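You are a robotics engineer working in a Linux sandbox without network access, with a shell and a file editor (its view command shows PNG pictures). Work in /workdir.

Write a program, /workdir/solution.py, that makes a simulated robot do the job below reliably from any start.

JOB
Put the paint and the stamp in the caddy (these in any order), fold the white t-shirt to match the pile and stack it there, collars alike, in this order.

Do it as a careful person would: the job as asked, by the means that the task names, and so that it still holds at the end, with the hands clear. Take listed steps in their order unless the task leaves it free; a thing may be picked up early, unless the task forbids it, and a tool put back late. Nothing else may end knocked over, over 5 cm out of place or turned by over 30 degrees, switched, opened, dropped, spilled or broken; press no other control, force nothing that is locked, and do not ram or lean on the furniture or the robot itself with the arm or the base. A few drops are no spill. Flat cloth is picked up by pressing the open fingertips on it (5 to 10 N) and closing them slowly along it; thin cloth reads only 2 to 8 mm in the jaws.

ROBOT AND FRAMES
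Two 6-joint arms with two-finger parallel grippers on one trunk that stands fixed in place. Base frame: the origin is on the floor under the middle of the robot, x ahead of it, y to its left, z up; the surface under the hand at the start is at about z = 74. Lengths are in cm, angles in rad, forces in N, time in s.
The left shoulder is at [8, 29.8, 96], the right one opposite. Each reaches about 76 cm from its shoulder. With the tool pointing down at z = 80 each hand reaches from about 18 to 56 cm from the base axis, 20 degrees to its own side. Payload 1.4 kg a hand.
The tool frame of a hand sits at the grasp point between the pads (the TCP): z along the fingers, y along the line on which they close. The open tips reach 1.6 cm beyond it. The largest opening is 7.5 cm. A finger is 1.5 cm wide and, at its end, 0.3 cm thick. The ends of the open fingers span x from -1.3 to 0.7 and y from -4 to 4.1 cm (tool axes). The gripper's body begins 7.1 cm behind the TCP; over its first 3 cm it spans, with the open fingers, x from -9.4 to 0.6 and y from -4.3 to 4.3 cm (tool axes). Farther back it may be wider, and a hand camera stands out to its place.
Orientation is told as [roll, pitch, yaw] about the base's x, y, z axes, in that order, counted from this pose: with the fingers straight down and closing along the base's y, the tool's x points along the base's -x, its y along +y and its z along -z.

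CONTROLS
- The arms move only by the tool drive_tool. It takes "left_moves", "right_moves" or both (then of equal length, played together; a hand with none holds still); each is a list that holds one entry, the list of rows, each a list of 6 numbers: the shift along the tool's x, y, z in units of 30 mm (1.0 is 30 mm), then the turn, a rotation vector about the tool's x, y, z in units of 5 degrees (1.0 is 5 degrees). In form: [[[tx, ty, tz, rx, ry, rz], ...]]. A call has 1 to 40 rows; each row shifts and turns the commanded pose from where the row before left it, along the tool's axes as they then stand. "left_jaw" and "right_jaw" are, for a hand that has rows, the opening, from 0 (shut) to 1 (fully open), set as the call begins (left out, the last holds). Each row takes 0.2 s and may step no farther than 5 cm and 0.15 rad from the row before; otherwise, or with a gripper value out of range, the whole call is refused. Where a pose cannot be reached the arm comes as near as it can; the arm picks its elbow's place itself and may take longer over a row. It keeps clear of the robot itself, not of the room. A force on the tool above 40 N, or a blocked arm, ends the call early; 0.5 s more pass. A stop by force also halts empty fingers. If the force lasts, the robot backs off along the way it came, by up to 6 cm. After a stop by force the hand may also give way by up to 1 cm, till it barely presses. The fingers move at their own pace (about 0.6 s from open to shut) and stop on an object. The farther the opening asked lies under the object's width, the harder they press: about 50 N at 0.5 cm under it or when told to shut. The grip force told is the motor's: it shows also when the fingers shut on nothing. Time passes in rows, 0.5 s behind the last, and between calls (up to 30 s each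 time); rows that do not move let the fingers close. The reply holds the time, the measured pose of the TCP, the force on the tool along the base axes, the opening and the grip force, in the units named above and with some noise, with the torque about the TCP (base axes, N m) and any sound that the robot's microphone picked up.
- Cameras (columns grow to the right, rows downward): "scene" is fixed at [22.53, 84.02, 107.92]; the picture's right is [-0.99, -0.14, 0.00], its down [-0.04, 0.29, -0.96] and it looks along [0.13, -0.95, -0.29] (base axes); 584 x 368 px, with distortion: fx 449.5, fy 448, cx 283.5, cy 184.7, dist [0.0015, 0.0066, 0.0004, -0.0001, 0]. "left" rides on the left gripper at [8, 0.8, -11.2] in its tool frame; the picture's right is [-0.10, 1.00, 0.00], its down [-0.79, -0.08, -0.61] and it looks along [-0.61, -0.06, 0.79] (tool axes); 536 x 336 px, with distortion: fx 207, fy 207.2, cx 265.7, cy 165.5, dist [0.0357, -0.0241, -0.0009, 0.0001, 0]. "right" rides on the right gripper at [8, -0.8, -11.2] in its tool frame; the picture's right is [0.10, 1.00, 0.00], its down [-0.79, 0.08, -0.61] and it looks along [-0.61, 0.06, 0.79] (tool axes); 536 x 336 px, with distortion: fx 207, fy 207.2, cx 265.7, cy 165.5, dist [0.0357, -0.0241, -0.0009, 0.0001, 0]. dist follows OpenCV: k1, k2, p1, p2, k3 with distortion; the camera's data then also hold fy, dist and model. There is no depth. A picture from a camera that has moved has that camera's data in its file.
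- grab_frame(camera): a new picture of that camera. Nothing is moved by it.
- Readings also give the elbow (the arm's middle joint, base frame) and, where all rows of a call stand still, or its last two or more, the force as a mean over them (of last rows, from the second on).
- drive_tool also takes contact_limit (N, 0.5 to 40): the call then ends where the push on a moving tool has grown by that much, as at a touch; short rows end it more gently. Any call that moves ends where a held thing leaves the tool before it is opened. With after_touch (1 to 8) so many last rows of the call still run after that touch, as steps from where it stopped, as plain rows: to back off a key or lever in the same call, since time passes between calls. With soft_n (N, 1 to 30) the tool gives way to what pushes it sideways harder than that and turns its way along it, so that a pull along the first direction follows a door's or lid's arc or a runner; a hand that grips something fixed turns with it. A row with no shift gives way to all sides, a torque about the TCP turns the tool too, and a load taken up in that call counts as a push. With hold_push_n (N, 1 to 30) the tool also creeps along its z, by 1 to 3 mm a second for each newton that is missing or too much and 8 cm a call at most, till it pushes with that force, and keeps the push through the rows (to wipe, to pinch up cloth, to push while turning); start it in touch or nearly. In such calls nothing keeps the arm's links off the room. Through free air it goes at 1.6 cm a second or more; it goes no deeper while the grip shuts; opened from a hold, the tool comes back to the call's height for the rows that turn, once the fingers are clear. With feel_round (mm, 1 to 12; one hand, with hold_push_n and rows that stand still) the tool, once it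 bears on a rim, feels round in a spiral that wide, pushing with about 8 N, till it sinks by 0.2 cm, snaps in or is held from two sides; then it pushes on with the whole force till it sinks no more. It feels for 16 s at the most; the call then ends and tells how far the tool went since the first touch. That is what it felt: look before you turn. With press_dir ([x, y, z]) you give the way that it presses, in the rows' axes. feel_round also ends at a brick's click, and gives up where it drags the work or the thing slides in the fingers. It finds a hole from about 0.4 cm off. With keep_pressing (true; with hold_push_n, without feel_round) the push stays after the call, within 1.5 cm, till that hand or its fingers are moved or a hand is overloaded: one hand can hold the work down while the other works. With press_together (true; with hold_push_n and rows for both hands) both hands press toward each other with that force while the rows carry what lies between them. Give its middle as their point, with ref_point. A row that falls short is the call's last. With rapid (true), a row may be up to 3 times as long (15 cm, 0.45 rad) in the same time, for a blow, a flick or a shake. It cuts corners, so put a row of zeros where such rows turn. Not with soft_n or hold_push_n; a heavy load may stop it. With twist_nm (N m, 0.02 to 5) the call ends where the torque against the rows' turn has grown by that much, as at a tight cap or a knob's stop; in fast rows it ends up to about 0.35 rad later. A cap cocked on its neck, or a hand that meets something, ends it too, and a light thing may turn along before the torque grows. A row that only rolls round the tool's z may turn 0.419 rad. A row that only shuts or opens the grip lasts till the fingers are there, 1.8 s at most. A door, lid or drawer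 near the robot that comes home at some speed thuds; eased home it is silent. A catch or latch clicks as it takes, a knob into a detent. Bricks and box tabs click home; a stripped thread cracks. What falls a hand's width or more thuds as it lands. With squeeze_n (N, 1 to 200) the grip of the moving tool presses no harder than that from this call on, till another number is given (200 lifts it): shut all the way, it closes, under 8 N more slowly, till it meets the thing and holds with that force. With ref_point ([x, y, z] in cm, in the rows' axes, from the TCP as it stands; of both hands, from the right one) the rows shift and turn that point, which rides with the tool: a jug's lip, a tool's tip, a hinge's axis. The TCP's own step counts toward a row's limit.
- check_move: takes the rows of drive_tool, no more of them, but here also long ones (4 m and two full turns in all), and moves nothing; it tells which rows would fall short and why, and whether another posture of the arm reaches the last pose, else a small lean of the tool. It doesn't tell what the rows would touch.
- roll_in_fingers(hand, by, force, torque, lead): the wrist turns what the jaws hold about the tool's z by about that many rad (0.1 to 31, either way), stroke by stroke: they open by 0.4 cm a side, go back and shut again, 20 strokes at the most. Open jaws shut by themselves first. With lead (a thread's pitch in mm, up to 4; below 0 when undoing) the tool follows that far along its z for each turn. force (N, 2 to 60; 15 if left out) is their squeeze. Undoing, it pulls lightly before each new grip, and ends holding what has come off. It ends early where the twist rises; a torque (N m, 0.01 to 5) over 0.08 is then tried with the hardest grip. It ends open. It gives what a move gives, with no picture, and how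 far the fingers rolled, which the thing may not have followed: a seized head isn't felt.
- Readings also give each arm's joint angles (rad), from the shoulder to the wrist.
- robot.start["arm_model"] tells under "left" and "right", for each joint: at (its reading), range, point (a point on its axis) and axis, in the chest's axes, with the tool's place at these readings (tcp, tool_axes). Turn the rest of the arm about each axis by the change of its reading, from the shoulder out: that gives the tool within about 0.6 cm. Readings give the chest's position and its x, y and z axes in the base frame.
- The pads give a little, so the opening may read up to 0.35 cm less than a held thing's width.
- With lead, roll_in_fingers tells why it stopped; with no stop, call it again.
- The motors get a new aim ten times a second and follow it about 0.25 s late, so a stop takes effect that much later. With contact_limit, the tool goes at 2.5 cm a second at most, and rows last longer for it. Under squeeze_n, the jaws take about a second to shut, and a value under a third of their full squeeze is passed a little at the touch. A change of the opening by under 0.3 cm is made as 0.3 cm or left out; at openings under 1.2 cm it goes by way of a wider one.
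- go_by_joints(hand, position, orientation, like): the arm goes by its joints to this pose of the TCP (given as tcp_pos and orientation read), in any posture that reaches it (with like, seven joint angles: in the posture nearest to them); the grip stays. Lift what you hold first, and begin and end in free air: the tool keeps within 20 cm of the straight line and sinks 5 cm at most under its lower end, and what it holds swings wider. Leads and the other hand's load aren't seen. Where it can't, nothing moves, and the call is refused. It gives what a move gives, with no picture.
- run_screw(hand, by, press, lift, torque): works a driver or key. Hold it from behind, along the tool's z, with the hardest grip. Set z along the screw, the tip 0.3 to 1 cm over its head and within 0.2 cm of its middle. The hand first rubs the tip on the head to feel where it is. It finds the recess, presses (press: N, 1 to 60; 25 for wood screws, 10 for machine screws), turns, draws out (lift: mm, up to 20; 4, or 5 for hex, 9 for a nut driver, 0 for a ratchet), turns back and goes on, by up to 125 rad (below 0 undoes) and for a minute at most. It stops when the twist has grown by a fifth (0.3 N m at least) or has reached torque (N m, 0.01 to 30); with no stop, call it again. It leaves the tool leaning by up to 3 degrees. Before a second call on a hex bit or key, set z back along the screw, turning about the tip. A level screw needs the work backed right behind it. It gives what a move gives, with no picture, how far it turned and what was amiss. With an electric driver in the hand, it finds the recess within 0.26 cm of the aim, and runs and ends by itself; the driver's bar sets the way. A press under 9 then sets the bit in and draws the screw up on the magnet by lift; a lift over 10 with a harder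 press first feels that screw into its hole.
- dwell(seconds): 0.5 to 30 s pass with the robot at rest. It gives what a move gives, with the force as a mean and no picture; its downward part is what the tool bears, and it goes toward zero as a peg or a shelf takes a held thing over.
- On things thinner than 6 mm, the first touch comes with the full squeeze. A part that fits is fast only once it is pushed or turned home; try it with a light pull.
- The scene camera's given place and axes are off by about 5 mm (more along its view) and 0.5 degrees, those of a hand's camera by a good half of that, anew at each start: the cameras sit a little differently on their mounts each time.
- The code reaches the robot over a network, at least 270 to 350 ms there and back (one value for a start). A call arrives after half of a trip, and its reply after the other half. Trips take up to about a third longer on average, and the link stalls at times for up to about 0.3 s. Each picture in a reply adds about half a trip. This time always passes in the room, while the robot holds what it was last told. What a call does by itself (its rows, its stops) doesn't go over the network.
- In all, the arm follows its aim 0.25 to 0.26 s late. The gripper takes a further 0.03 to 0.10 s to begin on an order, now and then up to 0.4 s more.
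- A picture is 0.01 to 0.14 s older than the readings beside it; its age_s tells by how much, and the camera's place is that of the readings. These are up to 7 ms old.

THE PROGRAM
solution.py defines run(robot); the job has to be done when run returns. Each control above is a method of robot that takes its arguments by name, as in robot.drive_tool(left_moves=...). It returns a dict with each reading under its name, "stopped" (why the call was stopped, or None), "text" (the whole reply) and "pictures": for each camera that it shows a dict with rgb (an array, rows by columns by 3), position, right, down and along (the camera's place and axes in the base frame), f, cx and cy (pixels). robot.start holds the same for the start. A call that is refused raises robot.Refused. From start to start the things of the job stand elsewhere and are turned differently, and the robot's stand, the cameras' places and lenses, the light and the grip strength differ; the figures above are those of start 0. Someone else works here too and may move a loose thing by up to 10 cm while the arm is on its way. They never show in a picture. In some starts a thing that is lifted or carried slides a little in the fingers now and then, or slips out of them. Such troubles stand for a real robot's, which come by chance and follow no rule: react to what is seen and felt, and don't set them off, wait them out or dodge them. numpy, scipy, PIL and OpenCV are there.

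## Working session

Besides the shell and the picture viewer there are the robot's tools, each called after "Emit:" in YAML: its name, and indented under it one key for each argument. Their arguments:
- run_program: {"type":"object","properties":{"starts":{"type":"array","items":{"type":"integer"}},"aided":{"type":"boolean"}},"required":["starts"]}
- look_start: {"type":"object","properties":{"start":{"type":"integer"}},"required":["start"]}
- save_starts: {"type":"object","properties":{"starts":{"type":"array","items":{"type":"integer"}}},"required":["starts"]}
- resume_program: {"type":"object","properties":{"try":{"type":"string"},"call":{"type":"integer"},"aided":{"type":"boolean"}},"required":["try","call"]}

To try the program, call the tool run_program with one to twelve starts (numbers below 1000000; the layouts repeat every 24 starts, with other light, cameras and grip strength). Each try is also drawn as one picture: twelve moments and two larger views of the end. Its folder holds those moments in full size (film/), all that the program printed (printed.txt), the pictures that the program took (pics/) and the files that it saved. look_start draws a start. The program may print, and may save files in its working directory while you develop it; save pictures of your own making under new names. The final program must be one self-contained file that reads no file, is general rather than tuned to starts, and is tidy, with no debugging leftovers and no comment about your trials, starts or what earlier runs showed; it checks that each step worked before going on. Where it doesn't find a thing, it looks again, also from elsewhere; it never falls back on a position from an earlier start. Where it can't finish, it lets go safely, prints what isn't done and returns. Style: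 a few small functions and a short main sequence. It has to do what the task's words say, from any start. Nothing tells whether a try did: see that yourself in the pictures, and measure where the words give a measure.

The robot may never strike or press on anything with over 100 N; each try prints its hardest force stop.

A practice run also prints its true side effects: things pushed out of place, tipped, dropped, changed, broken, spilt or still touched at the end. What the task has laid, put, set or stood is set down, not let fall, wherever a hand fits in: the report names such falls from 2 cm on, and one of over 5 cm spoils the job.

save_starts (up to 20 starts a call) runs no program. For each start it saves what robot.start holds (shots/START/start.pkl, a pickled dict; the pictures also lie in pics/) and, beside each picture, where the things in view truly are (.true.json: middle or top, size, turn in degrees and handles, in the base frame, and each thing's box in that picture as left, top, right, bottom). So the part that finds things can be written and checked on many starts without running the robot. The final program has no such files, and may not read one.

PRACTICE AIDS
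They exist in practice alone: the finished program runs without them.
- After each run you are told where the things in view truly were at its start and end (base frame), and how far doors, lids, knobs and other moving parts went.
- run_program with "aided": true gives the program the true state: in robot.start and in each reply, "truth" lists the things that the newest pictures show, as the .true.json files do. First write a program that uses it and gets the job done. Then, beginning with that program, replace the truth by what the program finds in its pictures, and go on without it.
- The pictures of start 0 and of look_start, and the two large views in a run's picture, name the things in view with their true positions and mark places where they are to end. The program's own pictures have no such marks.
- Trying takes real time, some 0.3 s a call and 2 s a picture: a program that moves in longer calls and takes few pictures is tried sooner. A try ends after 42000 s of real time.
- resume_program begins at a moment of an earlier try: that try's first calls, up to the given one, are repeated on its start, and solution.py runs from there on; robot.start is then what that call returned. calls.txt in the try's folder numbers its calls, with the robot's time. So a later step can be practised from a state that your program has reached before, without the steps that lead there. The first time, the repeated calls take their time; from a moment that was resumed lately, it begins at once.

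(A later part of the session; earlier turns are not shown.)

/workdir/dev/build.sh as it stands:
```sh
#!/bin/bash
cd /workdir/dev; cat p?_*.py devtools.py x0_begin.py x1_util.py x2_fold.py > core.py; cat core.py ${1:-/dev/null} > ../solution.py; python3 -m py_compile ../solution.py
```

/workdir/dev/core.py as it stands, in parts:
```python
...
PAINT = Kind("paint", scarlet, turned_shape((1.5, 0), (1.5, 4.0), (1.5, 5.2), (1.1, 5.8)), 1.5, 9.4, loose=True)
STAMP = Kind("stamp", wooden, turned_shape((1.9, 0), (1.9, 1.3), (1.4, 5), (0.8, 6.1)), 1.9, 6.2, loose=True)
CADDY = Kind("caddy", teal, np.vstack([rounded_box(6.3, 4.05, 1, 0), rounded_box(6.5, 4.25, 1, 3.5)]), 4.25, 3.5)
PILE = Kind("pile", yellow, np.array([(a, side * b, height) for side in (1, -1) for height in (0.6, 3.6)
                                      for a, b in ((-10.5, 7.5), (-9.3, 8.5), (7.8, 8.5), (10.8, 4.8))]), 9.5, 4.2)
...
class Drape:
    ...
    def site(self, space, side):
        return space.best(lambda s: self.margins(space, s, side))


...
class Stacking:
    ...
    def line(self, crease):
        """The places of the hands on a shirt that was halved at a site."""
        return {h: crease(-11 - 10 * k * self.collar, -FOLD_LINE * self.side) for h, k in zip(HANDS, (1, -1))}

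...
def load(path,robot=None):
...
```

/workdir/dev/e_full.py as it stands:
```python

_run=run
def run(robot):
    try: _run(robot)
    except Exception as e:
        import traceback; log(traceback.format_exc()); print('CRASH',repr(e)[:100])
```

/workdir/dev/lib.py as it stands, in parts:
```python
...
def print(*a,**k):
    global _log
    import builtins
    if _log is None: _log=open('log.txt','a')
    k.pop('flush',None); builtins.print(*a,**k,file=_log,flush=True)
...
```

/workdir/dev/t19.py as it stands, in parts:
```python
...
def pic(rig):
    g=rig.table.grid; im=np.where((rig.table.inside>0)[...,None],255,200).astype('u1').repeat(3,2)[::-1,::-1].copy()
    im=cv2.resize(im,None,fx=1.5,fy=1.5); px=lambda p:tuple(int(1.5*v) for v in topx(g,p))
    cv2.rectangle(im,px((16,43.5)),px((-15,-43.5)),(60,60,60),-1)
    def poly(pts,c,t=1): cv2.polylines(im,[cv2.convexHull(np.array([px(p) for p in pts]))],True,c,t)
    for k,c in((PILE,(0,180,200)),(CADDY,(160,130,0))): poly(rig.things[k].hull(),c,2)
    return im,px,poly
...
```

```bash
cd /workdir/runs; for d in 035_start*; do echo "== $d"; grep -E "^(LIE|LENGTH|MISSED|PLAN|HALVED|PACKET|Not done)" $d/log.txt | cut -c1-150 | awk '{ if ($1=="LENGTH") printf "L%.0f ", $2; else print }'; done 2>&1 | cut -c1-190
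```

```text
== 035_start48
LIE 0 area 328.1875 face False body False corners False -1
L43 L44 L46 LIE 1 area 1059.625 face False body True corners True 0.1
LIE 2 area 1190.4375 face True body True corners True 0.12
PLAN side -1 held -1 collar 1 pile [ 42. -12.] crease [36. 36.] 2.617993877991494 [np.float64(2.6100748782733283), np.float64(4.513583783551837), np.f
HALVED [36.53 35.39] 2.534088493285897 depths [22.14 22.83 22.9 ] edges [-17.26  17.27] print False area 708.3125
MISSED the halves don't lie on each other
LIE 0 area 733.9375 face True body False corners False -1
L49 LIE 1 area 983.9375 face False body False corners True 0.28
LIE 2 area 1160.8125 face False body True corners True 0.24
LIE 3 area 1292.375 face True body True corners True 0.11
PLAN side -1 held -1 collar 1 pile [ 42. -12.] crease [36. 36.] 2.617993877991494 [np.float64(2.6100748782733283), np.float64(4.513583783551837), np.f
HALVED [35.43 38.69] 2.511058745862056 depths [22.23 22.68 22.64] edges [-17.84  17.41] print [-5.89  2.24] area 758.4375
PACKET [-12.48   8.61  -8.28   7.97] size [21.1  16.25] out [1.88 0.78 0.02 0.15] print [-4.56  0.63] area 284.75 fill 0.8305102811536687 pile [ 41.72
== 035_start49
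LIE 0 area 339.5625 face False body False corners False -1
L27 L36 L42 L44 LIE 1 area 1036.625 face True body False corners True 0.36
LIE 2 area 1048.9375 face True body False corners True 0.5
LIE 3 area 1056.25 face True body False corners True 0.52
L49 LIE 4 area 1024.9375 face True body False corners True 0.39
LIE 5 area 1053.8125 face True body False corners True 0.16
LIE 6 area 1086.875 face True body True corners True 0.28
PLAN side -1 held -1 collar 1 pile [ 44. -10.] crease [36. 36.] 2.617993877991494 [np.float64(5.461971774180562), np.float64(4.097722420250548), np.fl
HALVED [37.48 35.41] 2.6516211428254772 depths [18.95 19.67 20.64] edges [-16.75  17.13] print [-7.21  1.08] area 700.375
MISSED the halves don't lie on each other
LIE 0 area 711.5 face True body False corners False -1
MISSED the right hand fell short
LIE 1 area 713.1875 face True body False corners False -1
L51 LIE 2 area 947.5625 face True body False corners True 0.16
LIE 3 area 1091.1875 face True body True corners True 0.29
PLAN side -1 held -1 collar 1 pile [ 44. -10.] crease [36. 36.] 2.617993877991494 [np.float64(5.461971774180562), np.float64(4.097722420250548), np.fl
HALVED [37.61 35.68] 2.665505437587516 depths [19.61 19.58 19.88] edges [-16.21  17.  ] print False area 642.0
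MISSED the halves don't lie on each other
== 035_start51
== 035_start52
LIE 0 area 329.875 face False body False corners False -1
L29 L29 MISSED a pinch is empty
LIE 1 area 479.375 face True body False corners False -1
L32 L47 LIE 2 area 764.3125 face False body False corners True 0.25
LIE 3 area 1290.75 face False body False corners True 0.12
LIE 4 area 1116.875 face False body True corners True 0.12
LIE 5 area 1294.6875 face True body True corners True 0.11
PLAN side -1 held -1 collar 1 pile [ 44. -12.] crease [24. 20.] 3.141592653589793 [np.float64(3.354430290286359), np.float64(4.423561842019083), np.fl
HALVED [23.27 19.72] 3.1552532083476157 depths [23.09 23.49 23.15] edges [-17.    17.01] print [-5.94 -0.35] area 809.125
PACKET [-8.57 10.53 -9.2   9.73] size [19.09 18.93] out [0.39 0.31 0.04 0.1 ] print [-1.62 -0.94] area 344.0 fill 0.951815546039802 pile [ 43.4  -12.8
== 035_start53
LIE 0 area 318.5625 face True body False corners False -1
L41 L49 LIE 1 area 703.5 face False body False corners False -1
MISSED a pinch is empty
LIE 2 area 690.75 face False body False corners False -1
L48 LIE 3 area 760.6875 face False body False corners True 0.22
LIE 4 area 1277.5625 face False body False corners True 0.13
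LIE 5 area 1242.9375 face False body True corners True -0.8
L46 L48 LIE 6 area 974.8125 face False body False corners True 0.1
LIE 7 area 1286.5625 face False body True corners True -0.19
L48 == 035_start55
LIE 0 area 323.4375 face True body False corners False -1
L37 L48 LIE 1 area 713.375 face False body False corners True 0.16
LIE 2 area 1253.4375 face True body True corners True 0.14
LIE 3 area 1259.9375 face True body False corners True -0.19
L48 LIE 4 area 751.3125 face False body False corners True 0.25
LIE 5 area 1045.25 face True body False corners True 0.28
MISSED a pinch is empty
LIE 6 area 984.8125 face True body False corners True 0.1
L49 LIE 7 area 1002.125 face True body False corners True 0.11
== 035_start56
LIE 0 area 326.3125 face True body False corners False -1
L44 L41 L44 L50 LIE 1 area 834.25 face False body False corners True 0.23
LIE 2 area 1304.9375 face True body True corners True 0.08
PLAN side 1 held -1 collar 1 pile [ 38. -16.] crease [44. -2.] 4.537856055185257 [np.float64(5.018376525408697), np.float64(1.4655408668337913), np.fl
HALVED [45.37 -5.58] 4.397425471173481 depths [17.77 21.35 23.68] edges [-9.28 11.75] print [-6.98  2.25] area 511.8125
MISSED the halves don't lie on each other
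LIE 0 area 540.5625 face True body False corners False -1
L52 LIE 1 area 945.6875 face True body False corners True 0.35
LIE 2 area 1109.875 face True body True corners True 0.17
PLAN side -1 held -1 collar -1 pile [40. -6.] crease [32. 34.] 2.617993877991494 [np.float64(5.130393593069805), np.float64(2.8284105479474775), np.fl
HALVED [33.17 34.06] 2.5578559933907914 depths [18.94 19.67 20.96] edges [-15.45  17.55] print [-6.88  0.23] area 684.1875
MISSED the halves don't lie on each other
== 035_start57
LIE 0 area 326.9375 face True body False corners False -1
L37 L35 L39 L45 LIE 1 area 898.125 face True body False corners True 0.42
LIE 2 area 1239.5625 face True body True corners True 0.07
PLAN side 1 held -1 collar 1 pile [ 38. -14.] crease [48.  2.] 4.71238898038469 [np.float64(4.577287839814705), np.float64(2.0154850497743624), np.flo
HALVED [48.72  1.07] 4.758457509329513 depths [14.25 20.7  20.89] edges [-13.82  14.  ] print [-6.78 -2.97] area 499.6875
MISSED the halves don't lie on each other
LIE 0 area 526.0625 face True body False corners False -1
L34 L52 LIE 1 area 1047.9375 face True body False corners True 0.27
LIE 2 area 1050.0625 face True body True corners True 0.22
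PLAN side -1 held -1 collar 1 pile [ 38. -14.] crease [26. 22.] 3.141592653589793 [np.float64(4.577287839814705), np.float64(2.0154850497743624), np.f
HALVED [25.93 21.72] 3.1577201710309777 depths [20.93 20.83 21.21] edges [-17.01  17.01] print [-7.47  0.5 ] area 752.0625
PACKET [-11.06  10.22  -9.21   9.84] size [21.29 19.05] out [0.76 0.49 0.02 0.33] print [-2.64 -1.57] area 393.5625 fill 0.9704010865036933 pile [ 37.
== 035_start58
LIE 0 area 327.9375 face False body False corners False -1
L40 L44 L48 LIE 1 area 841.125 face True body False corners True 0.27
LIE 2 area 963.75 face True body False corners True 0.12
LIE 3 area 1161.75 face True body False corners True 0.05
L52 LIE 4 area 971.0625 face True body False corners True 0.17
LIE 5 area 1087.125 face True body True corners True 0.23
PLAN side -1 held -1 collar 1 pile [ 40. -12.] crease [36. 36.] 2.617993877991494 [np.float64(3.7489773509532176), np.float64(4.6872939334428665), np.
HALVED [37.19 34.57] 2.5645986450728717 depths [18.83 18.97 19.87] edges [-17.16  17.03] print [-6.8  -0.31] area 691.1875
MISSED the halves don't lie on each other
LIE 0 area 708.5625 face True body False corners False -1
L40 L46 LIE 1 area 881.0625 face True body False corners True 0.24
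LIE 2 area 862.75 face True body False corners True 0.36
LIE 3 area 846.375 face True body False corners True 0.33
L46 L46 LIE 4 area 913.5 face True body False corners True 0.37
LIE 5 area 906.4375 face True body False corners True 0.35
LIE 6 area 878.875 face True body False corners True 0.25
L50 LIE 7 area 893.0 face True body False corners True 0.19
== 035_start60
LIE 0 area 338.25 face False body False corners False -1
L43 L44 L41 L48 MISSED the cloth has slipped out
LIE 1 area 448.375 face True body False corners False -1
L51 LIE 2 area 975.1875 face True body False corners True 0.12
LIE 3 area 1287.0 face True body True corners True 0.2
PLAN side 1 held -1 collar 1 pile [ 36. -18.] crease [42. -2.] 4.537856055185257 [np.float64(3.4413484271148587), np.float64(0.3810528150432386), np.f
HALVED [42.51 -1.09] 4.497709155172548 depths [20.19 20.11 20.33] edges [-19.85  17.27] print False area 703.375
MISSED the halves don't lie on each other
LIE 0 area 720.6875 face True body False corners False -1
L53 LIE 1 area 931.625 face False body False corners True 0.14
LIE 2 area 1162.375 face False body True corners True 0.21
LIE 3 area 1284.0 face True body True corners True 0.1
PLAN side -1 held -1 collar -1 pile [ 38. -12.] crease [34. 30.] 2.617993877991494 [np.float64(2.315580406218357), np.float64(2.751957074514843), np.f
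HALVED [34.52 30.34] 2.5512855554300935 depths [21.88 22.66 22.6 ] edges [-17.82  17.82] print False area 727.5625
MISSED the halves don't lie on each other
== 035_start61
LIE 0 area 324.125 face True body False corners False -1
L42 L42 L47 LIE 1 area 785.9375 face False body False corners True 0.27
LIE 2 area 788.8125 face False body False corners True 0.37
LIE 3 area 795.0625 face False body False corners True 0.53
L44 L49 LIE 4 area 783.75 face False body False corners True 0.21
LIE 5 area 1062.0 face False body True corners True 0.23
LIE 6 area 1294.875 face True body True corners True 0.12
PLAN side 1 held -1 collar 1 pile [ 38. -14.] crease [48.  2.] 4.71238898038469 [np.float64(4.937576281992459), np.float64(3.580715202014048), np.floa
HALVED [48.15  1.57] 4.667137822594481 depths [23.66 23.72 23.27] edges [-16.51  16.51] print [-6.41 -0.79] area 795.9375
PACKET [-10.08  10.98  -6.92  10.11] size [21.06 17.03] out [1.79 0.19 0.41 0.36] print [-3.85  0.62] area 350.5625 fill 0.9774598903141697 pile [ 37.
LIE 0 area 280.625 face True body False corners False -1
MISSED a pinch is empty
LIE 1 area 296.4375 face True body False corners False -1
L42 L47 LIE 2 area 984.1875 face True body False corners True 0.14
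LIE 3 area 1146.0625 face True body True corners True 0.2
PLAN side -1 held -1 collar 1 pile [ 38. -14.] crease [26. 22.] 3.141592653589793 [np.float64(4.838395504695705), np.float64(3.5594658819871796), np.f
HALVED [25.5  22.02] 3.191768749556811 depths [21.1  21.05 21.45] edges [-16.42  16.42] print [-7.65  0.28] area 740.4375
PACKET [-13.55   9.94  -8.05   9.4 ] size [23.49 17.46] out [0.23 0.07 0.39 0.8 ] print [-2.61 -1.21] area 399.875 fill 0.975025042202311 pile [ 37.28
== 035_start65
LIE 0 area 333.75 face False body False corners False -1
L40 L47 LIE 1 area 785.75 face False body False corners True 0.16
LIE 2 area 819.5 face False body False corners True 0.38
LIE 3 area 795.5625 face False body False corners True 0.39
L46 L44 L48 LIE 4 area 922.8125 face True body False corners True 0.12
LIE 5 area 1110.0 face True body True corners True 0.23
PLAN side -1 held -1 collar 1 pile [ 42. -14.] crease [26. 20.] 3.141592653589793 [np.float64(3.5188508825507663), np.float64(3.5552717140984313), np.
HALVED [26.09 20.3 ] 3.115766587002759 depths [22.   21.18 21.59] edges [-16.52  16.52] print [-7.87  0.58] area 780.3125
PACKET [-13.98   9.43  -9.34   9.63] size [23.41 18.97] out [1.49 0.49 0.38 0.07] print [-2.17 -1.63] area 413.875 fill 0.932010136388217 pile [ 41.6 
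LIE 0 area 352.5 face False body False corners False -1
MISSED the right hand fell short
LIE 1 area 342.0625 face False body False corners False -1
L36 L45 L43 L46 LIE 2 area 863.4375 face False body False corners True 0.29
LIE 3 area 1294.6875 face True body False corners True 0.13
LIE 4 area 1183.8125 face True body False corners True 0.1
L46 L38 L47 LIE 5 area 967.875 face False body False corners True 0.34
LIE 6 area 1032.9375 face False body False corners True 0.36
LIE 7 area 1006.125 face False body False corners True 0.17
L49 
```

```bash
cd /workdir/dev; cat t26.py mo.py e20.py; ls /workdir/runs | tail -40
```

```text
exec(open('/workdir/dev/core.py').read())
import glob,sys,re,os
T=[]
cache='/workdir/dev/sights.pkl'
C=_pickle.load(open(cache,'rb')) if os.path.exists(cache) else {}
fs=sorted(sum([glob.glob('/workdir/runs/'+g) for g in sys.argv[2:]],[]),key=lambda f:(f.split('/')[3],int(re.findall(r'\d+',f.split('/')[-1])[0])))
for f in fs:
    if f not in C:
        rig,views,t=load(f)
        s=Sight(rig,views,t['centre'] if t else rig.shirt); C[f]=(s.grid.low,s.hues.astype('f2'),s.seen>0,s.mask,t)
    low,hues,seen,mask,t=C[f]
    s=Sight.__new__(Sight); s.grid=Grid(low,low+84,0.25); s.hues=hues.astype('f4'); s.mask=mask; s.cells=s.grid.xy[mask]; s.area=len(s.cells)/16; s.middle=s.cells.mean(0)
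    if s.area<450: continue
    body=open_body(s); corners,out=hem_corners(s,body) if body else triangle_corners(s)
    g=s.grid; im=show(s.hues,seen)
    N=named(t) if t else {}
    for k,p in N.items(): cv2.putText(im,k,np.array(topx(g,p))+[-3,3],0,.45,(255,0,0))
    lab=''
    if corners:
        for xy,yaw in corners:
            cv2.line(im,topx(g,xy+1.75*perp(way(yaw))),topx(g,xy-1.75*perp(way(yaw))),(0,0,255),2)
            lab+=''.join(k for k,p in N.items() if np.linalg.norm(p-xy)<5.5)+'/'
        m=(corners[0][0]+corners[1][0])/2; cv2.line(im,topx(g,m),topx(g,m+5*out),(0,160,0),2)
    if body: cv2.line(im,topx(g,body(20.7,-15)),topx(g,body(20.7,15)),(0,0,0),1)
    im=im[28:-28,28:-28].copy()
    cv2.putText(im,f.split('start')[1][:-4]+' '+lab+(' B' if body else '')+(' P' if s.emblem() is not None else ''),(3,18),0,.65,(255,255,255),2); T.append(im)
_pickle.dump(C,open(cache,'wb'))
n=int(sys.argv[1]); T+=[0*T[0]]*(-len(T)%n)
cv2.imwrite('/workdir/dev/v.png',cv2.resize(np.vstack([np.hstack(T[i:i+n]) for i in range(0,len(T),n)]),None,fx=.6,fy=.6,interpolation=cv2.INTER_AREA))
import cv2,glob,sys,re,numpy as np
# mo.py cols scale glob... : pictures in call order, cropped round their middle
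n=int(sys.argv[1]); s=float(sys.argv[2]); T=[]
for g in sys.argv[3:]:
    for f in sorted(glob.glob('/workdir/runs/'+g),key=lambda f:(f.split('/')[3],int(re.findall(r'\d+',f.split('/')[-1])[0]))):
        im=cv2.imread(f)
        if im.shape[0]==im.shape[1]: im=im[28:-28,28:-28].copy()
        cv2.putText(im,f.split('start')[1][:-4],(3,14),0,.5,(255,255,255),1); T.append(im)
T+=[0*T[0]]*(-len(T)%n)
cv2.imwrite('/workdir/dev/v.png',cv2.resize(np.vstack([np.hstack(T[i:i+n]) for i in range(0,len(T),n)]),None,fx=s,fy=s,interpolation=cv2.INTER_AREA))

def run(robot):
    P=queue(); rig,views,t=resumed(robot,P['from'])
    globals().update(P.get('g',{}))
    if 'path' in P: BY_MIDDLE.path=P['path']
    try:
        sight=Sight(rig,views,rig.shirt); body=open_body(sight)
        across, space = Site(body(CREASE, 0), body.angle + np.pi / 2), Space(rig)
        low, high = sight.extent(across, 1.5)
        ends = {facing: dict(zip(HANDS, [across(high - 1.3, 0), across(low + 1.3, 0)][::facing])) for facing in (1, -1)}
        side = -max(ends, key=lambda facing: space.both(ends[facing], 0, across.angle))
        plan = plan_stacking(rig, side)
        log('PLAN side', side, 'held', plan.side, 'collar', plan.collar, 'pile', plan.pile.xy, 'crease', plan.crease.origin, plan.crease.angle, plan.dev)
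        pinch(rig, plan_line(rig, ends[-side], plan.crease.ends(0, 14 * side), across.angle)[0], 3.6)
        half = side * lift_line(rig, ends[-side], 0.6, [(0, 13), (0, 25)])
        rig.shirt = plan.crease(-11, 0)
        lay(rig, plan.crease, half, BY_MIDDLE.path[:1], lean=0.1, hold=3); film(rig)
        for k in P.get('cuts',[[1,9]]):
            lay(rig, plan.crease, half, BY_MIDDLE.path[k[0]:k[1]], lean=0.1, step=2.5); film(rig)
        let_go(rig, HANDS, 2.4)
        places = fold_line(rig, plan); rig.plan=plan; rig.places=places
        if P.get('on'):
            drag_pile(rig, plan.pile); save(f'd{rig.robot.n}',(rig,[],None))
            fold_onto_pile(rig, plan, places)
            lies_neatly(rig)
    except Exception as e:
        import traceback; log(traceback.format_exc()); print('CRASH',repr(e)[:100])
029_start232
030_start232
031_start26
031_start27
031_start30
031_start32
031_start33
031_start34
031_start35
031_start37
031_start38
031_start39
031_start44
031_start46
032_start26
032_start27
032_start30
032_start32
032_start33
032_start34
032_start35
032_start37
032_start38
032_start39
032_start44
032_start46
033_start39
034_start39
035_start48
035_start49
035_start51
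035_start52
035_start53
035_start55
035_start56
035_start57
035_start58
035_start60
035_start61
035_start65
```

```bash
cd /workdir/dev; python3 t26.py 11 '035_start*/o*.pkl'
```

```text
(no output)
```

View /workdir/dev/v.png

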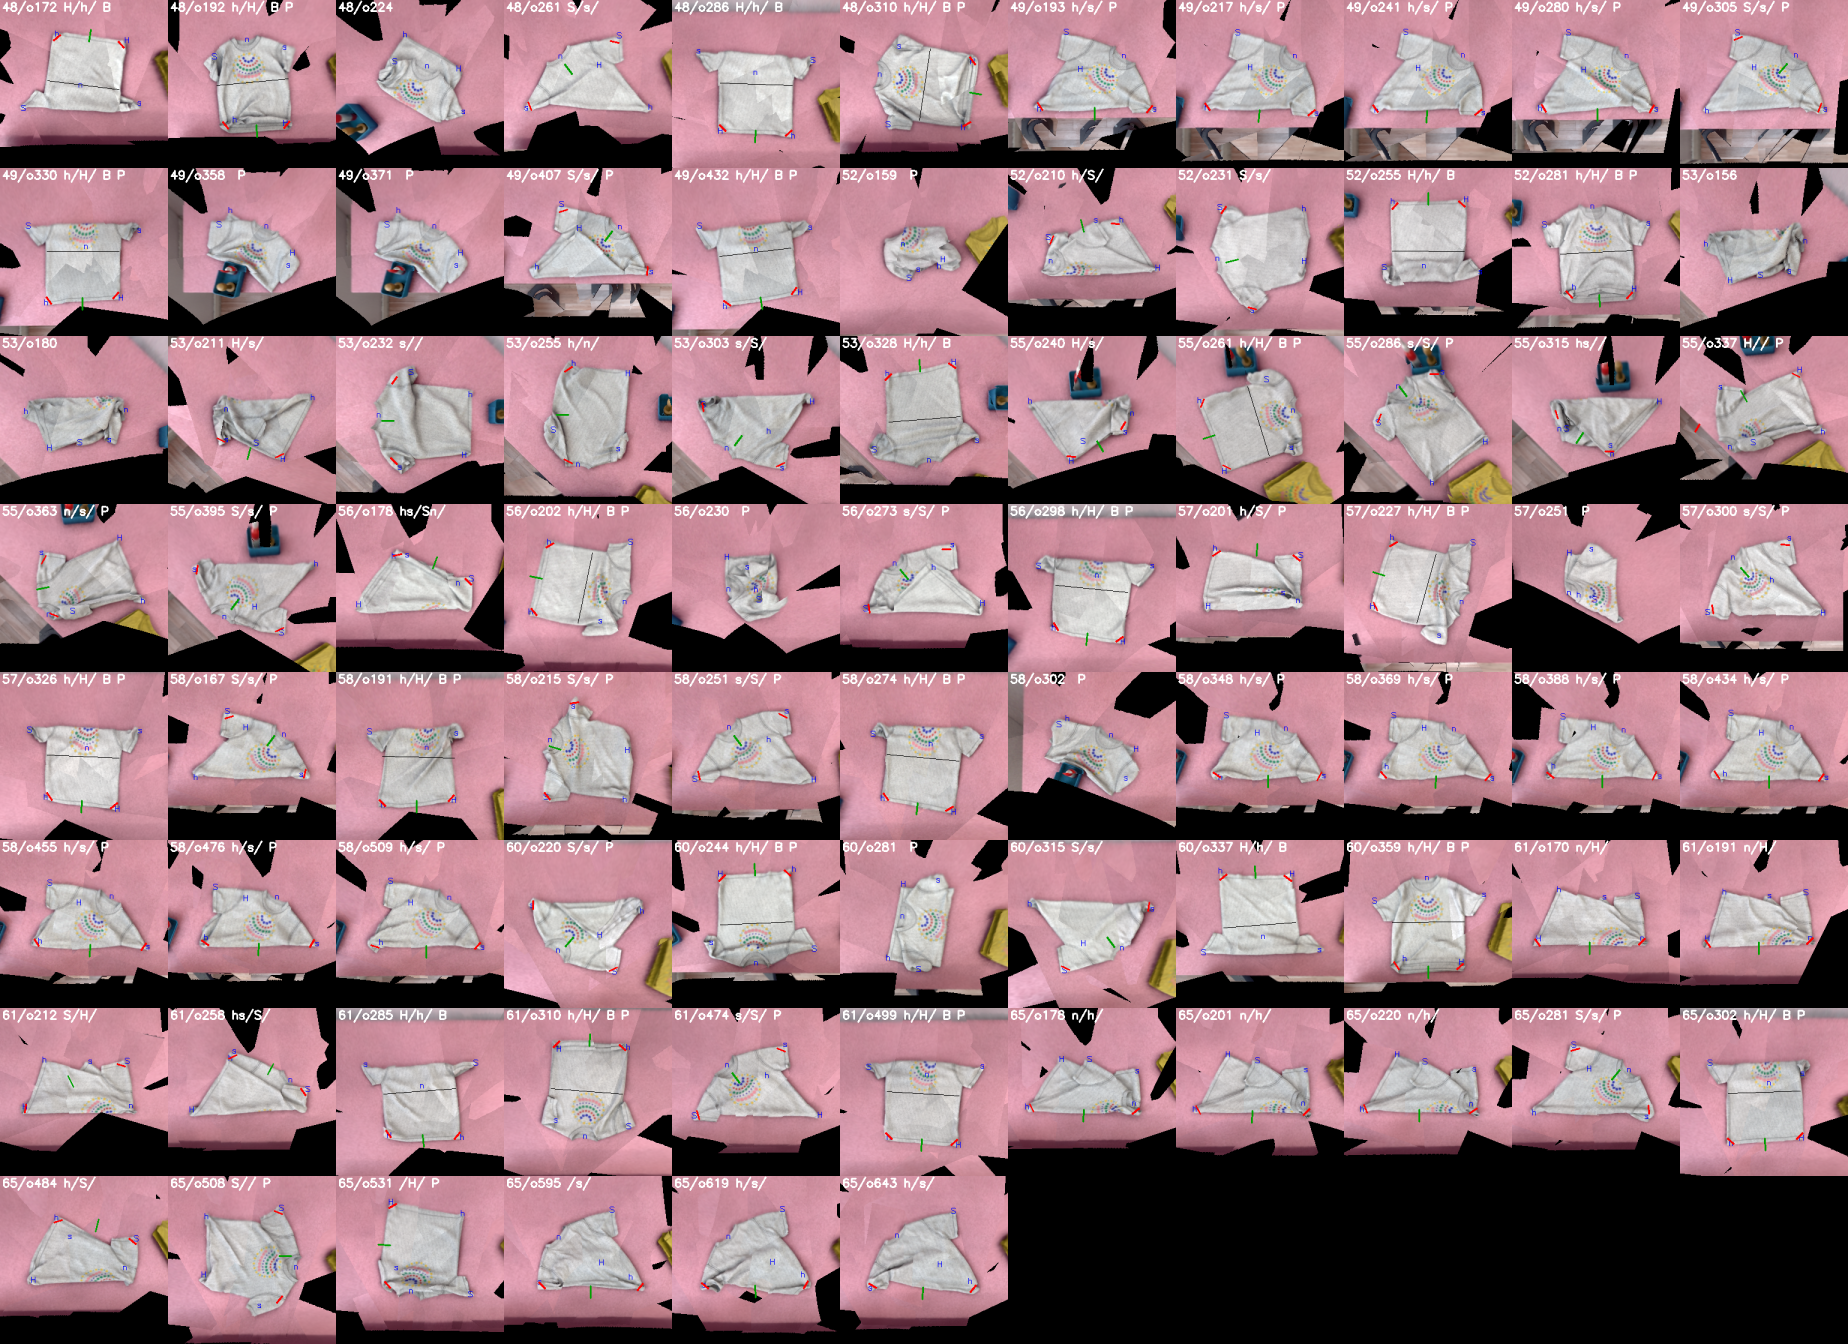

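```bash
cd /workdir/runs; for d in 035_start*; do echo "$d $(grep '^#' $d/log.txt | tail -1 | cut -c1-40)"; done; awk '/^PLAN/{f++} f==1' 035_start57/log.txt | head -40 | cut -c1-260
```

```text
035_start48 #475 t=954.4 w=5364 travel | l [29.86 34
035_start49 #494 t=983.9 w=6203 travel | l [29.91 34
035_start51 #211 t=408.5 w=447 travel | l [ 29.6   3
035_start52 #506 t=993.7 w=5475 travel | l [ 29.37  
035_start53 #392 t=815.3 w=5822 travel | l [29.67 34
035_start55 #431 t=847.2 w=4621 travel | l [ 29.6   
035_start56 #357 t=716.7 w=4421 travel | l [ 29.64  
035_start57 #510 t=1046.9 w=6166 travel | l [ 29.94 
035_start58 #557 t=1177.4 w=7714 travel | l [ 29.76 
035_start60 #418 t=849.8 w=5425 travel | l [ 29.74  
035_start61 #653 t=1374.2 w=7696 travel | l [29.57 3
035_start65 #940 t=1850.6 w=9608 travel | l [ 29.67 
PLAN side 1 held -1 collar 1 pile [ 38. -14.] crease [48.  2.] 4.71238898038469 [np.float64(4.577287839814705), np.float64(2.0154850497743624), np.float64(3.907758310124837), np.float64(-1.7826198895889434), np.int64(0), array([ 38., -14.])]
#228 t=467.6 w=2913 stack/fold_in_half/pinch/press_on/travel | l [33.61  2.57 79.29] F[-0.8, -0.6, 0.5] o3.59 g0.1 | r [61.53 -5.14 79.75] F[4.3, 2.1, -0.5] o3.61 g0.0
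#229 t=468.6 w=2915 d_stack/fold_in_half/pinch/press_on/move | l [33.74  2.61 77.7 ] F[-1.1, -0.3, 1.0] o3.59 g0.1 | r [61.45 -4.94 78.24] F[-7.4, -3.5, 0.8] o3.61 g0.0
#230 t=470.6 w=2932 ld_and_stack/fold_in_half/pinch/press_on | l [33.59  2.57 75.69] F[-3.1, 3.0, 8.0] o3.59 g0.0 | r [61.54 -5.27 75.81] F[-2.3, 0.0, 7.1] o3.61 g0.0
#231 t=476.4 w=3007 e/fold_and_stack/fold_in_half/pinch/grip | l [33.78  2.85 75.72] F[0.6, 0.5, 7.8] o0.37 g9.7 | r [61.73 -5.24 75.81] F[-3.6, -1.9, 6.6] o0.28 g58.7
#232 t=478.4 w=3035 e/fold_and_stack/fold_in_half/pinch/move | l [33.7   2.85 77.59] F[0.4, 0.0, -1.4] o0.35 g8.8 | r [61.13 -5.61 76.87] F[-5.0, -2.1, -1.2] o0.28 g59.4
#233 t=481.3 w=3073 _stack/fold_in_half/lift_line/sweep/move | l [ 33.44   2.94 100.3 ] F[3.0, -2.3, 0.6] o0.35 g9.0 | r [61.53 -6.1  99.36] F[-4.2, -1.1, -2.1] o0.28 g59.4
#234 t=489.6 w=3197 ld_and_stack/fold_in_half/lay/sweep/move | l [61.43 37.44 97.75] F[-1.0, 0.1, 0.0] o0.32 g7.5 | r [34.24 35.33 97.68] F[1.4, -2.5, -0.1] o0.28 g58.3
#235 t=495.0 w=3307 ld_and_stack/fold_in_half/lay/sweep/move | l [61.68  2.11 76.54] F[-10.2, 4.5, 1.7] o0.3 g6.9 | r [34.45  2.78 77.34] F[2.4, 4.2, -0.5] o0.28 g59.2
#236 t=496.6 w=3344 /fold_and_stack/fold_in_half/let_go/grip | l [61.59  1.99 76.54] F[3.6, -1.2, 0.5] o2.39 g0.0 | r [33.61  1.85 76.88] F[-1.0, -2.4, 1.9] o2.37 g0.1
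#237 t=498.3 w=3371 /fold_and_stack/fold_in_half/let_go/move | l [61.61  2.1  84.07] F[9.8, -4.5, -0.4] o2.42 g0.1 | r [33.68  1.92 84.51] F[1.3, 1.4, 0.3] o2.37 g0.0
#238 t=506.9 w=3384 old_and_stack/fold_line/see_shirt/travel | l [45.52 13.98 91.76] F[-4.2, 2.0, -1.8] o7.5 g0.1 | r [ 25.66 -43.81  99.91] F[1.5, -0.6, 0.4] o2.37 g0.1
#240 t=509.0 w=3387 old_and_stack/fold_line/see_shirt/travel | l [52.74 16.37 95.68] F[1.8, -1.1, 0.0] o7.5 g0.1 | r [ 25.64 -43.81  99.92] F[0.6, 0.1, -0.4] o2.37 g0.1
HALVED [48.72  1.07] 4.758457509329513 depths [14.25 20.7  20.89] edges [-13.82  14.  ] print [-6.78 -2.97] area 499.6875
TRUTH h241 [[45.8, 16.9, 75.3], [63.3, 20.8, 75.3], [65.0, 11.5, 74.1], [43.9, 10.1, 76.1]] [46.9, 21.0, 76.0] 0.34 77.7 area 499.6875 {}
MISSED the halves don't lie on each other
#242 t=510.9 w=3389 done/fold_and_stack/put_down/let_go/grip | l [52.94 16.28 95.72] F[-1.7, -0.3, -0.5] o3.5 g0.1
#243 t=512.3 w=3391 done/fold_and_stack/put_down/let_go/move | l [ 53.09  16.25 103.71] F[-2.8, 1.0, -0.7] o3.5 g0.1
#244 t=514.6 w=3392 done/fold_and_stack/put_down/travel | l [29.86 34.25 99.95] F[2.8, 0.6, 2.1] o3.5 g0.0
#245 t=515.8 w=3394 done/fold_and_stack/put_down/let_go/grip | r [ 25.63 -43.8   99.92] F[-0.6, 0.2, 0.6] o3.47 g0.1
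#246 t=517.5 w=3395 done/fold_and_stack/put_down/let_go/move | r [ 25.65 -43.85 107.79] F[-2.5, 0.6, -3.2] o3.47 g0.0
#247 t=518.7 w=3397 done/fold_and_stack/put_down/travel | r [ 25.61 -43.94 100.4 ] F[0.7, -0.4, 1.3] o3.47 g0.0
#248 t=521.0 w=3399 ack/open_out/find_shirt/see_shirt/travel | l [45.27 14.19 92.17] F[-6.5, 3.3, -2.9] o7.5 g0.0 | r [ 25.55 -43.76 100.19] F[0.3, -0.6, 0.2] o3.47 g0.1
#250 t=523.0 w=3401 ack/open_out/find_shirt/see_shirt/travel | l [52.36 15.31 94.11] F[6.5, -2.2, 1.1] o7.5 g0.1 | r [ 25.55 -43.76 100.18] F[0.3, -0.8, 0.9] o3.47 g0.0
LIE 0 area 526.0625 face True body False corners False -1
TRUTH o251 [[45.8, 16.9, 75.3], [63.3, 20.8, 75.3], [65.0, 11.5, 74.1], [43.9, 10.1, 76.1]] [46.9, 21.0, 76.0] 0.34 77.7 area 526.0625 {}
#252 t=528.4 w=3407 agonal/take_corner/pinch/press_on/travel | l [36.83  0.69 79.49] F[0.3, 0.2, 0.2] o3.5 g0.1 | r [ 25.62 -43.77 100.12] F[-0.2, -0.3, 0.6] o3.47 g0.2
#253 t=529.5 w=3412 diagonal/take_corner/pinch/press_on/move | l [36.71  0.76 77.87] F[-0.6, 2.3, 0.8] o3.5 g0.1
#254 t=531.3 w=3439 y_by_diagonal/take_corner/pinch/press_on | l [36.7   0.88 76.12] F[-1.6, 0.8, 7.3] o3.5 g0.1
#255 t=532.6 w=3461 t/lay_by_diagonal/take_corner/pinch/grip | l [36.37  1.11 76.09] F[-0.5, 0.3, 8.5] o0.46 g58.8
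#256 t=534.2 w=3490 t/lay_by_diagonal/take_corner/pinch/move | l [36.54  0.98 77.49] F[0.1, 0.0, -0.8] o0.46 g58.6
#257 t=535.4 w=3510 pen_out/lay_by_diagonal/take_tail/travel | r [ 25.61 -43.75 100.01] F[-0.4, -0.4, 0.1] o7.47 g0.0
#258 t=540.9 w=3733 out/lay_by_diagonal/take_tail/sweep/move | l [ 38.69  -6.77 130.97] F[1.0, -1.7, 1.5] o0.39 g59.1
#259 t=544.9 w=3894 out/lay_by_diagonal/take_tail/sweep/move | l [45.78 27.01 96.57] F[3.8, -0.8, 0.2] o0.37 g59.1
#260 t=548.4 w=3941 pen_out/lay_by_diagonal/take_tail/travel | r [38.69 -2.27 93.22] F[-5.8, -4.2, -2.5] o7.47 g0.1
#262 t=550.8 w=3975 pen_out/lay_by_diagonal/take_tail/travel | r [32.52 10.76 92.08] F[3.7, 4.8, 1.4] o7.47 g0.0
LENGTH 33.99509420067288
#264 t=553.6 w=4010 diagonal/take_tail/pinch/press_on/travel | r [37.47 16.22 79.49] F[-4.8, -5.9, 1.3] o3.47 g0.0
#265 t=554.7 w=4024 y_diagonal/take_tail/pinch/press_on/move | r [37.45 16.16 77.71] F[-5.0, -5.5, 0.6] o3.47 g0.0
#266 t=556.7 w=4059 lay_by_diagonal/take_tail/pinch/press_on | r [37.68 16.35 76.2 ] F[-4.0, -6.3, 8.3] o3.47 g0.0
```

```bash
cd /workdir/dev; python3 mo.py 8 0.8 '035_start*/h*.png' '035_start*/k*.png'
```

```text
(no output)
```

View /workdir/dev/v.png

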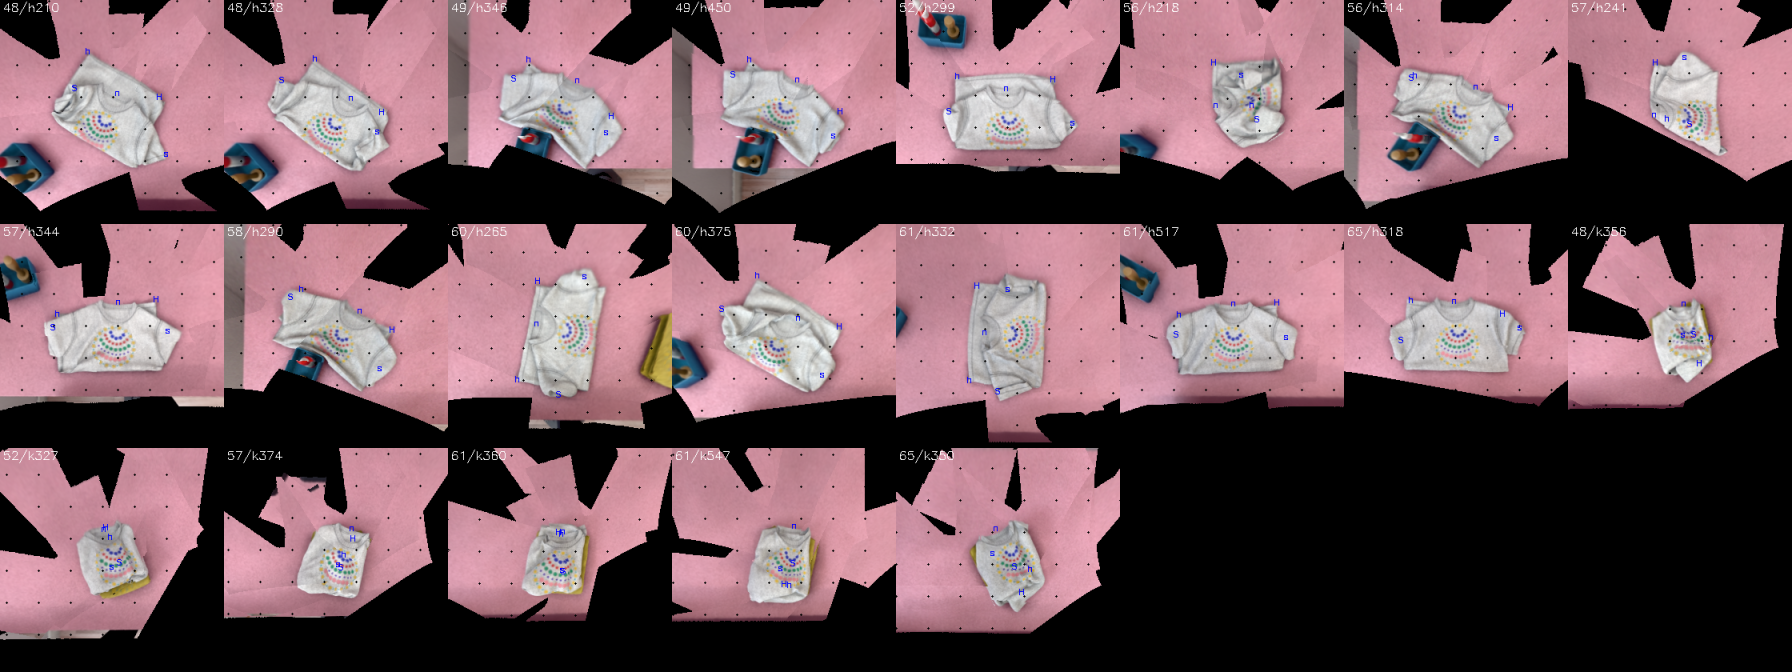

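```bash
cd /workdir/dev; cat t20.py; echo ------; cat t19.py | head -50; echo -----; cat dry2.py; cat x0_begin.py x2_fold.py | head -30; python3 -c "
import pickle
S=pickle.load(open('scenes.pkl','rb')); print(type(S), len(S))
" 2>&1 | tail -1
```

```text
from core import *
import core,sys,time
from t19 import pic,S
core.log=lambda *a:L.append(a)
class R: truth=None
for n in map(int,sys.argv[1:]):
    L=[]; rig,heap=S[n]; t0=time.time(); caddy=rig.things[CADDY]; home=rig.things[PILE]; rig.robot=R
    st=rig.note(berth(caddy,Thing(STAMP,[0,0,0]),[])); pa=rig.note(berth(caddy,Thing(PAINT,[0,0,0]),[st]))
    rig.obstacles["shirt"]=np.array([(*xy,1.5,6) for xy in heap[::20]])
    im,px,poly=pic(rig); poly(heap[::20],(120,120,120))
    park=parking(rig); poly(park.hull(),(160,130,0)); msg=f'{n} park {park.xy}'
    if park is not caddy:
        hand,poses=plan_slide(rig,caddy,park,list(product((-1.5,0,1.5),(-4.15,4.15),(0,np.pi))),1.8,2.6,LOAD)
        with rig.ignoring('caddy'): msg+=f' {hand} start room {rig.room(hand,poses[0],2.6):.2f} tilt {np.arccos(-poses[0][1][2,2]):.1f} twist {twist_of(hand,poses[0]):.1f}'
        with rig.ignoring(*LOAD): msg+=f' way {min(rig.room(hand,p,2.6) for p in poses):.2f}'
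        cv2.polylines(im,[np.array([px(p[0]) for p in poses])],False,(160,130,0))
    rig.note(park); [rig.obstacles.pop(k) for k in('stamp','paint','shirt')]
    plan=plan_stacking(rig,1 if n%2 else -1); msg+=f' | {np.round(plan.dev[:4],1)}'
    c=plan.crease; poly([c(*p) for p in BY_MIDDLE.outline],(0,0,0))
    hand,poses=plan_slide(rig,home,plan.pile,[(0,0,k*np.pi/6) for k in range(12)],4.2,7.5,['pile'])
    with rig.ignoring('pile'): msg+=f' drag {hand} {min(rig.room(hand,p,7.5) for p in poses):.2f}'
    rig.note(plan.pile); true=[Thing(STACK,[*plan.pile.xy,plan.pile.yaw])]
    class Stop(Exception): pass
    P=[]
    def mv(goals,**k):
        (h,ps),=goals.items()
        if len(ps)==2 and k.get('step')==1.3:
            with rig.ignoring('pile'): P.append(round(min(rig.room(h,p,0) for p in ps),2))
            cv2.line(im,px(ps[0][0]),px(ps[1][0]),(0,0,255) if h=='right' else (255,0,0),2)
    rig.move=mv; rig.travel=rig.settle=lambda *a,**k:None
    def ss(rig,e): poly(e.hull(),(0,220,250)); true.append(e); return rig.note(e)
    core.see_stack=ss
    try: push_home(rig,home)
    except Failed: msg+=' FAILED'
    r=resting_place(home); print(msg,'pushes',[float(p) for p in P],'rest',r.xy-home.xy,round(r.yaw-home.yaw,1),'shelf',round(off_shelf(r.posts()[:,:2]).min()-2.1,1),'end',true[-1].xy-r.xy,round(time.time()-t0),flush=True)
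    cv2.putText(im,f'{n}',(5,20),0,.7,(0,0,255),2); cv2.imwrite(f'/tmp/pl_{n:02d}.png',im)
------
from core import *
import sys,time
S=load('scenes.pkl'); tiles=[]
def pic(rig):
    g=rig.table.grid; im=np.where((rig.table.inside>0)[...,None],255,200).astype('u1').repeat(3,2)[::-1,::-1].copy()
    im=cv2.resize(im,None,fx=1.5,fy=1.5); px=lambda p:tuple(int(1.5*v) for v in topx(g,p))
    cv2.rectangle(im,px((16,43.5)),px((-15,-43.5)),(60,60,60),-1)
    def poly(pts,c,t=1): cv2.polylines(im,[cv2.convexHull(np.array([px(p) for p in pts]))],True,c,t)
    for k,c in((PILE,(0,180,200)),(CADDY,(160,130,0))): poly(rig.things[k].hull(),c,2)
    return im,px,poly
if __name__=='__main__':
  for n in map(int,sys.argv[1:]):
    rig,heap=S[n]; rig.obstacles.pop('caddy'); t0=time.time()
    for side in(1,-1):
        im,px,poly=pic(rig); sp=Space(rig)
        d,td=BY_DIAGONAL.site(sp,side); ld=sp.least; s,ts=BY_SLEEVES.site(sp,side); ls=sp.least
        poly([s(*p) for p in BY_SLEEVES.outline],(180,180,180))
        plan=plan_stacking(rig,-side)
        poly(plan.pile.hull(),(0,180,200)); c=plan.crease; poly([c(*p) for p in BY_MIDDLE.outline],(0,0,0))
        for P in(plan.line(c),plan.rim(plan.pile.site).ends(0,plan.half),c.ends(0,-side*14)):
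            for h,col in zip(HANDS,((255,0,0),(0,0,255))): cv2.circle(im,px(P[h]),3,col,-1)
        cv2.circle(im,px(plan.dev[-1]),3,(0,180,200),-1)
        ex=[]
        for a,z in ZIGZAG:
            P=plan.rim(plan.pile.site).ends(a,plan.half); L=plan.line(c); G=plan.rim(plan.pile.site).ends(0,plan.half); tr=bearing_of(G)-bearing_of(L)
            poses,room=choose(rig,{h:carrying_options(h,[*P[h],z+4.2],np.clip(wrap(easier_yaw(h,L[h],G[h],c.angle+np.pi/2,tr)[0]+tr-azimuth(h,P[h])),-1.8,1.8),0.1) for h in HANDS},2.0); ex.append((round(room,2),round(apart(poses,2.0),1)))
        print(f'{n} s{side}: diag {td:.1f} ({ld.min():.0f}@{ld.argmin()}) sleeves {ts:.1f} ({ls.min():.0f}@{ls.argmin()}) stack side {plan.side} collar {plan.collar} move {np.linalg.norm(plan.pile.xy-rig.things[PILE].xy):.0f}',np.round(plan.dev[:5],1),'all',np.round([p[0] for p in rig.dev],1),'pinch',round(plan_line(rig,L,G,c.angle+np.pi/2)[1],2),np.array(ex).T.tolist(),flush=True)
        cv2.putText(im,f'{n} {side}',(5,20),0,.7,(0,0,255),2); cv2.imwrite(f'/tmp/pl_{n:02d}_{side}.png',im)
    print(time.time()-t0)
-----
import sys,os,numpy as np,time
os.makedirs('/tmp/dry_start0',exist_ok=True); os.chdir('/tmp/dry_start0'); open('log.txt','w')
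sys.path.insert(0,'/workdir'); import solution as S
from scipy.spatial.transform import Rotation
ld=lambda p:S.load('/workdir/runs/'+p+'.pkl')
rig,views,t=ld(sys.argv[1]); sc=S.load('/workdir/dev/scenes.pkl')[16][0]
class Fake:
    Refused=RuntimeError
    def __init__(s): s.start=dict(rig.now); s.now=dict(rig.now)
    def grab_frame(s,camera): return {'pictures':{camera:views[-1].lens}}
    def dwell(s,seconds): return s.now|{"text":""}
    def drive_tool(s,**k):
        n=dict(s.now); n['text']=''; n['stopped']=None
        for h in S.HANDS:
            if h+'_moves' in k:
                p=np.array(n[h+'_tcp_pos'],float); R=Rotation.from_euler('xyz',n[h+'_orientation']).as_matrix()@S.DOWN
                p,R=AIM.get(h,(p,R))
                for r in k[h+'_moves'][0]:
                    r=np.array(r); assert np.linalg.norm(r[:3])*3<=5 and np.linalg.norm(r[3:])*np.radians(5)<=.15,r
                    p=p+R@r[:3]*3; R=R@Rotation.from_rotvec(r[3:]*5,degrees=True).as_matrix()
                    if S.joints(h,p,R)[1]<-0.01: n['text']='OUT OF RANGE'
                n[h+'_tcp_pos']=list(p); n[h+'_orientation']=list(Rotation.from_matrix(R@S.DOWN).as_euler('xyz'))
            if h+'_jaw' in k: n[h+'_opening']=max(0.3,7.5*k[h+'_jaw'])
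        s.now=n; return n
AIM={}
rig.robot=S.Spy(Fake()); rig.robot.rig=rig; rig.things={}; rig.obstacles={}; rig.mounts={h:views[-1].mount[0] for h in S.HANDS}; rig.aim={h:rig.read(h) for h in S.HANDS}
for th in sc.things.values(): rig.note(th)
c=rig.things[S.CADDY]; st=rig.note(S.berth(c,S.Thing(S.STAMP,[0,0,0]),[])); rig.note(S.berth(c,S.Thing(S.PAINT,[0,0,0]),[st])); rig.obstacles['shirt']=np.array([[40,-10,5,5.]])
S.Rig.look=lambda s,h:views[-1]
sights=[]
for p in sys.argv[2:]+[sys.argv[1]]:
    r,v,t=ld(p); sights.append(S.Sight(r,v,t['centre']))
r,v,t=ld('026_start232/f16'); half=S.Sight(r,v,t['centre'],1.0)
def see(rig,near,height=0.5):
    s=half if height==1.0 else sights.pop(0); rig.shirt=s.middle; return s
S.see_shirt=see; S.find_shirt=lambda rig:see(rig,0)
def loc(rig,kind,near=None): return rig.note(S.Thing(kind,[*near,rig.things[kind].yaw]))
S.locate=loc; S.see_caddy=lambda rig,e:rig.note(e); S.see_again=lambda rig,e:rig.note(e); S.take_stock=S.stow=lambda rig:None
S.Rig_=S.Rig; S.Rig=lambda robot:rig; S.Spy_=S.Spy
fl=S.fold_line
def fl2(rig,plan):
    keep=plan.crease; plan.crease=S.Site((34,-2.6),np.pi)
    try: fl(rig,plan)
    except S.Missed as e: S.log('missed',e)
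    plan.crease=keep; return plan.line(keep)
S.fold_line=fl2; S.save=lambda *a:None
t0=time.time()
try: S.run(rig.robot._r)
finally: print(time.time()-t0)

def variant(): return int(_os.getcwd().split('start')[-1])//24
_pickle.UnpicklingError: A load persistent id instruction was encountered, but no persistent_load function was specified.
```

```bash
cd /workdir/dev; cat > t28.py <<'E'
from t19 import *
T=[]
for n in range(24):
    rig,heap=S[n]; im,px,poly=pic(rig); poly(heap[::20],(120,120,120)); p=rig.things[PILE]
    cv2.line(im,px(p.xy),px(p.site(12,0)),(0,0,255),2)
    for k in (STAMP,PAINT):
        if k in rig.things: cv2.circle(im,px(rig.things[k].xy),4,(0,0,200) if k is PAINT else (60,120,180),-1)
    cv2.putText(im,f'{n}',(5,25),0,.9,(0,0,255),2); T.append(im[20:-25])
    print(n,p.xy,round(np.degrees(p.yaw)),rig.things[CADDY].xy,round(np.degrees(rig.things[CADDY].yaw)))
cv2.imwrite('v.png',cv2.resize(np.vstack([np.hstack(T[i:i+6]) for i in range(0,24,6)]),None,fx=.68,fy=.68,interpolation=cv2.INTER_AREA))
E
./build.sh e_full.py; python3 t28.py
```

```text
0 [ 44.64 -33.44] 23 [37.86 33.63] 360
1 [ 51.5  -59.14] 17 [46.12 12.64] 127Traceback (most recent call last):
  File "/workdir/dev/t28.py", line 4, in <module>
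    rig,heap=S[n]; im,px,poly=pic(rig); poly(heap[::20],(120,120,120)); p=rig.things[PILE]
             ~^^^
KeyError: 2
```

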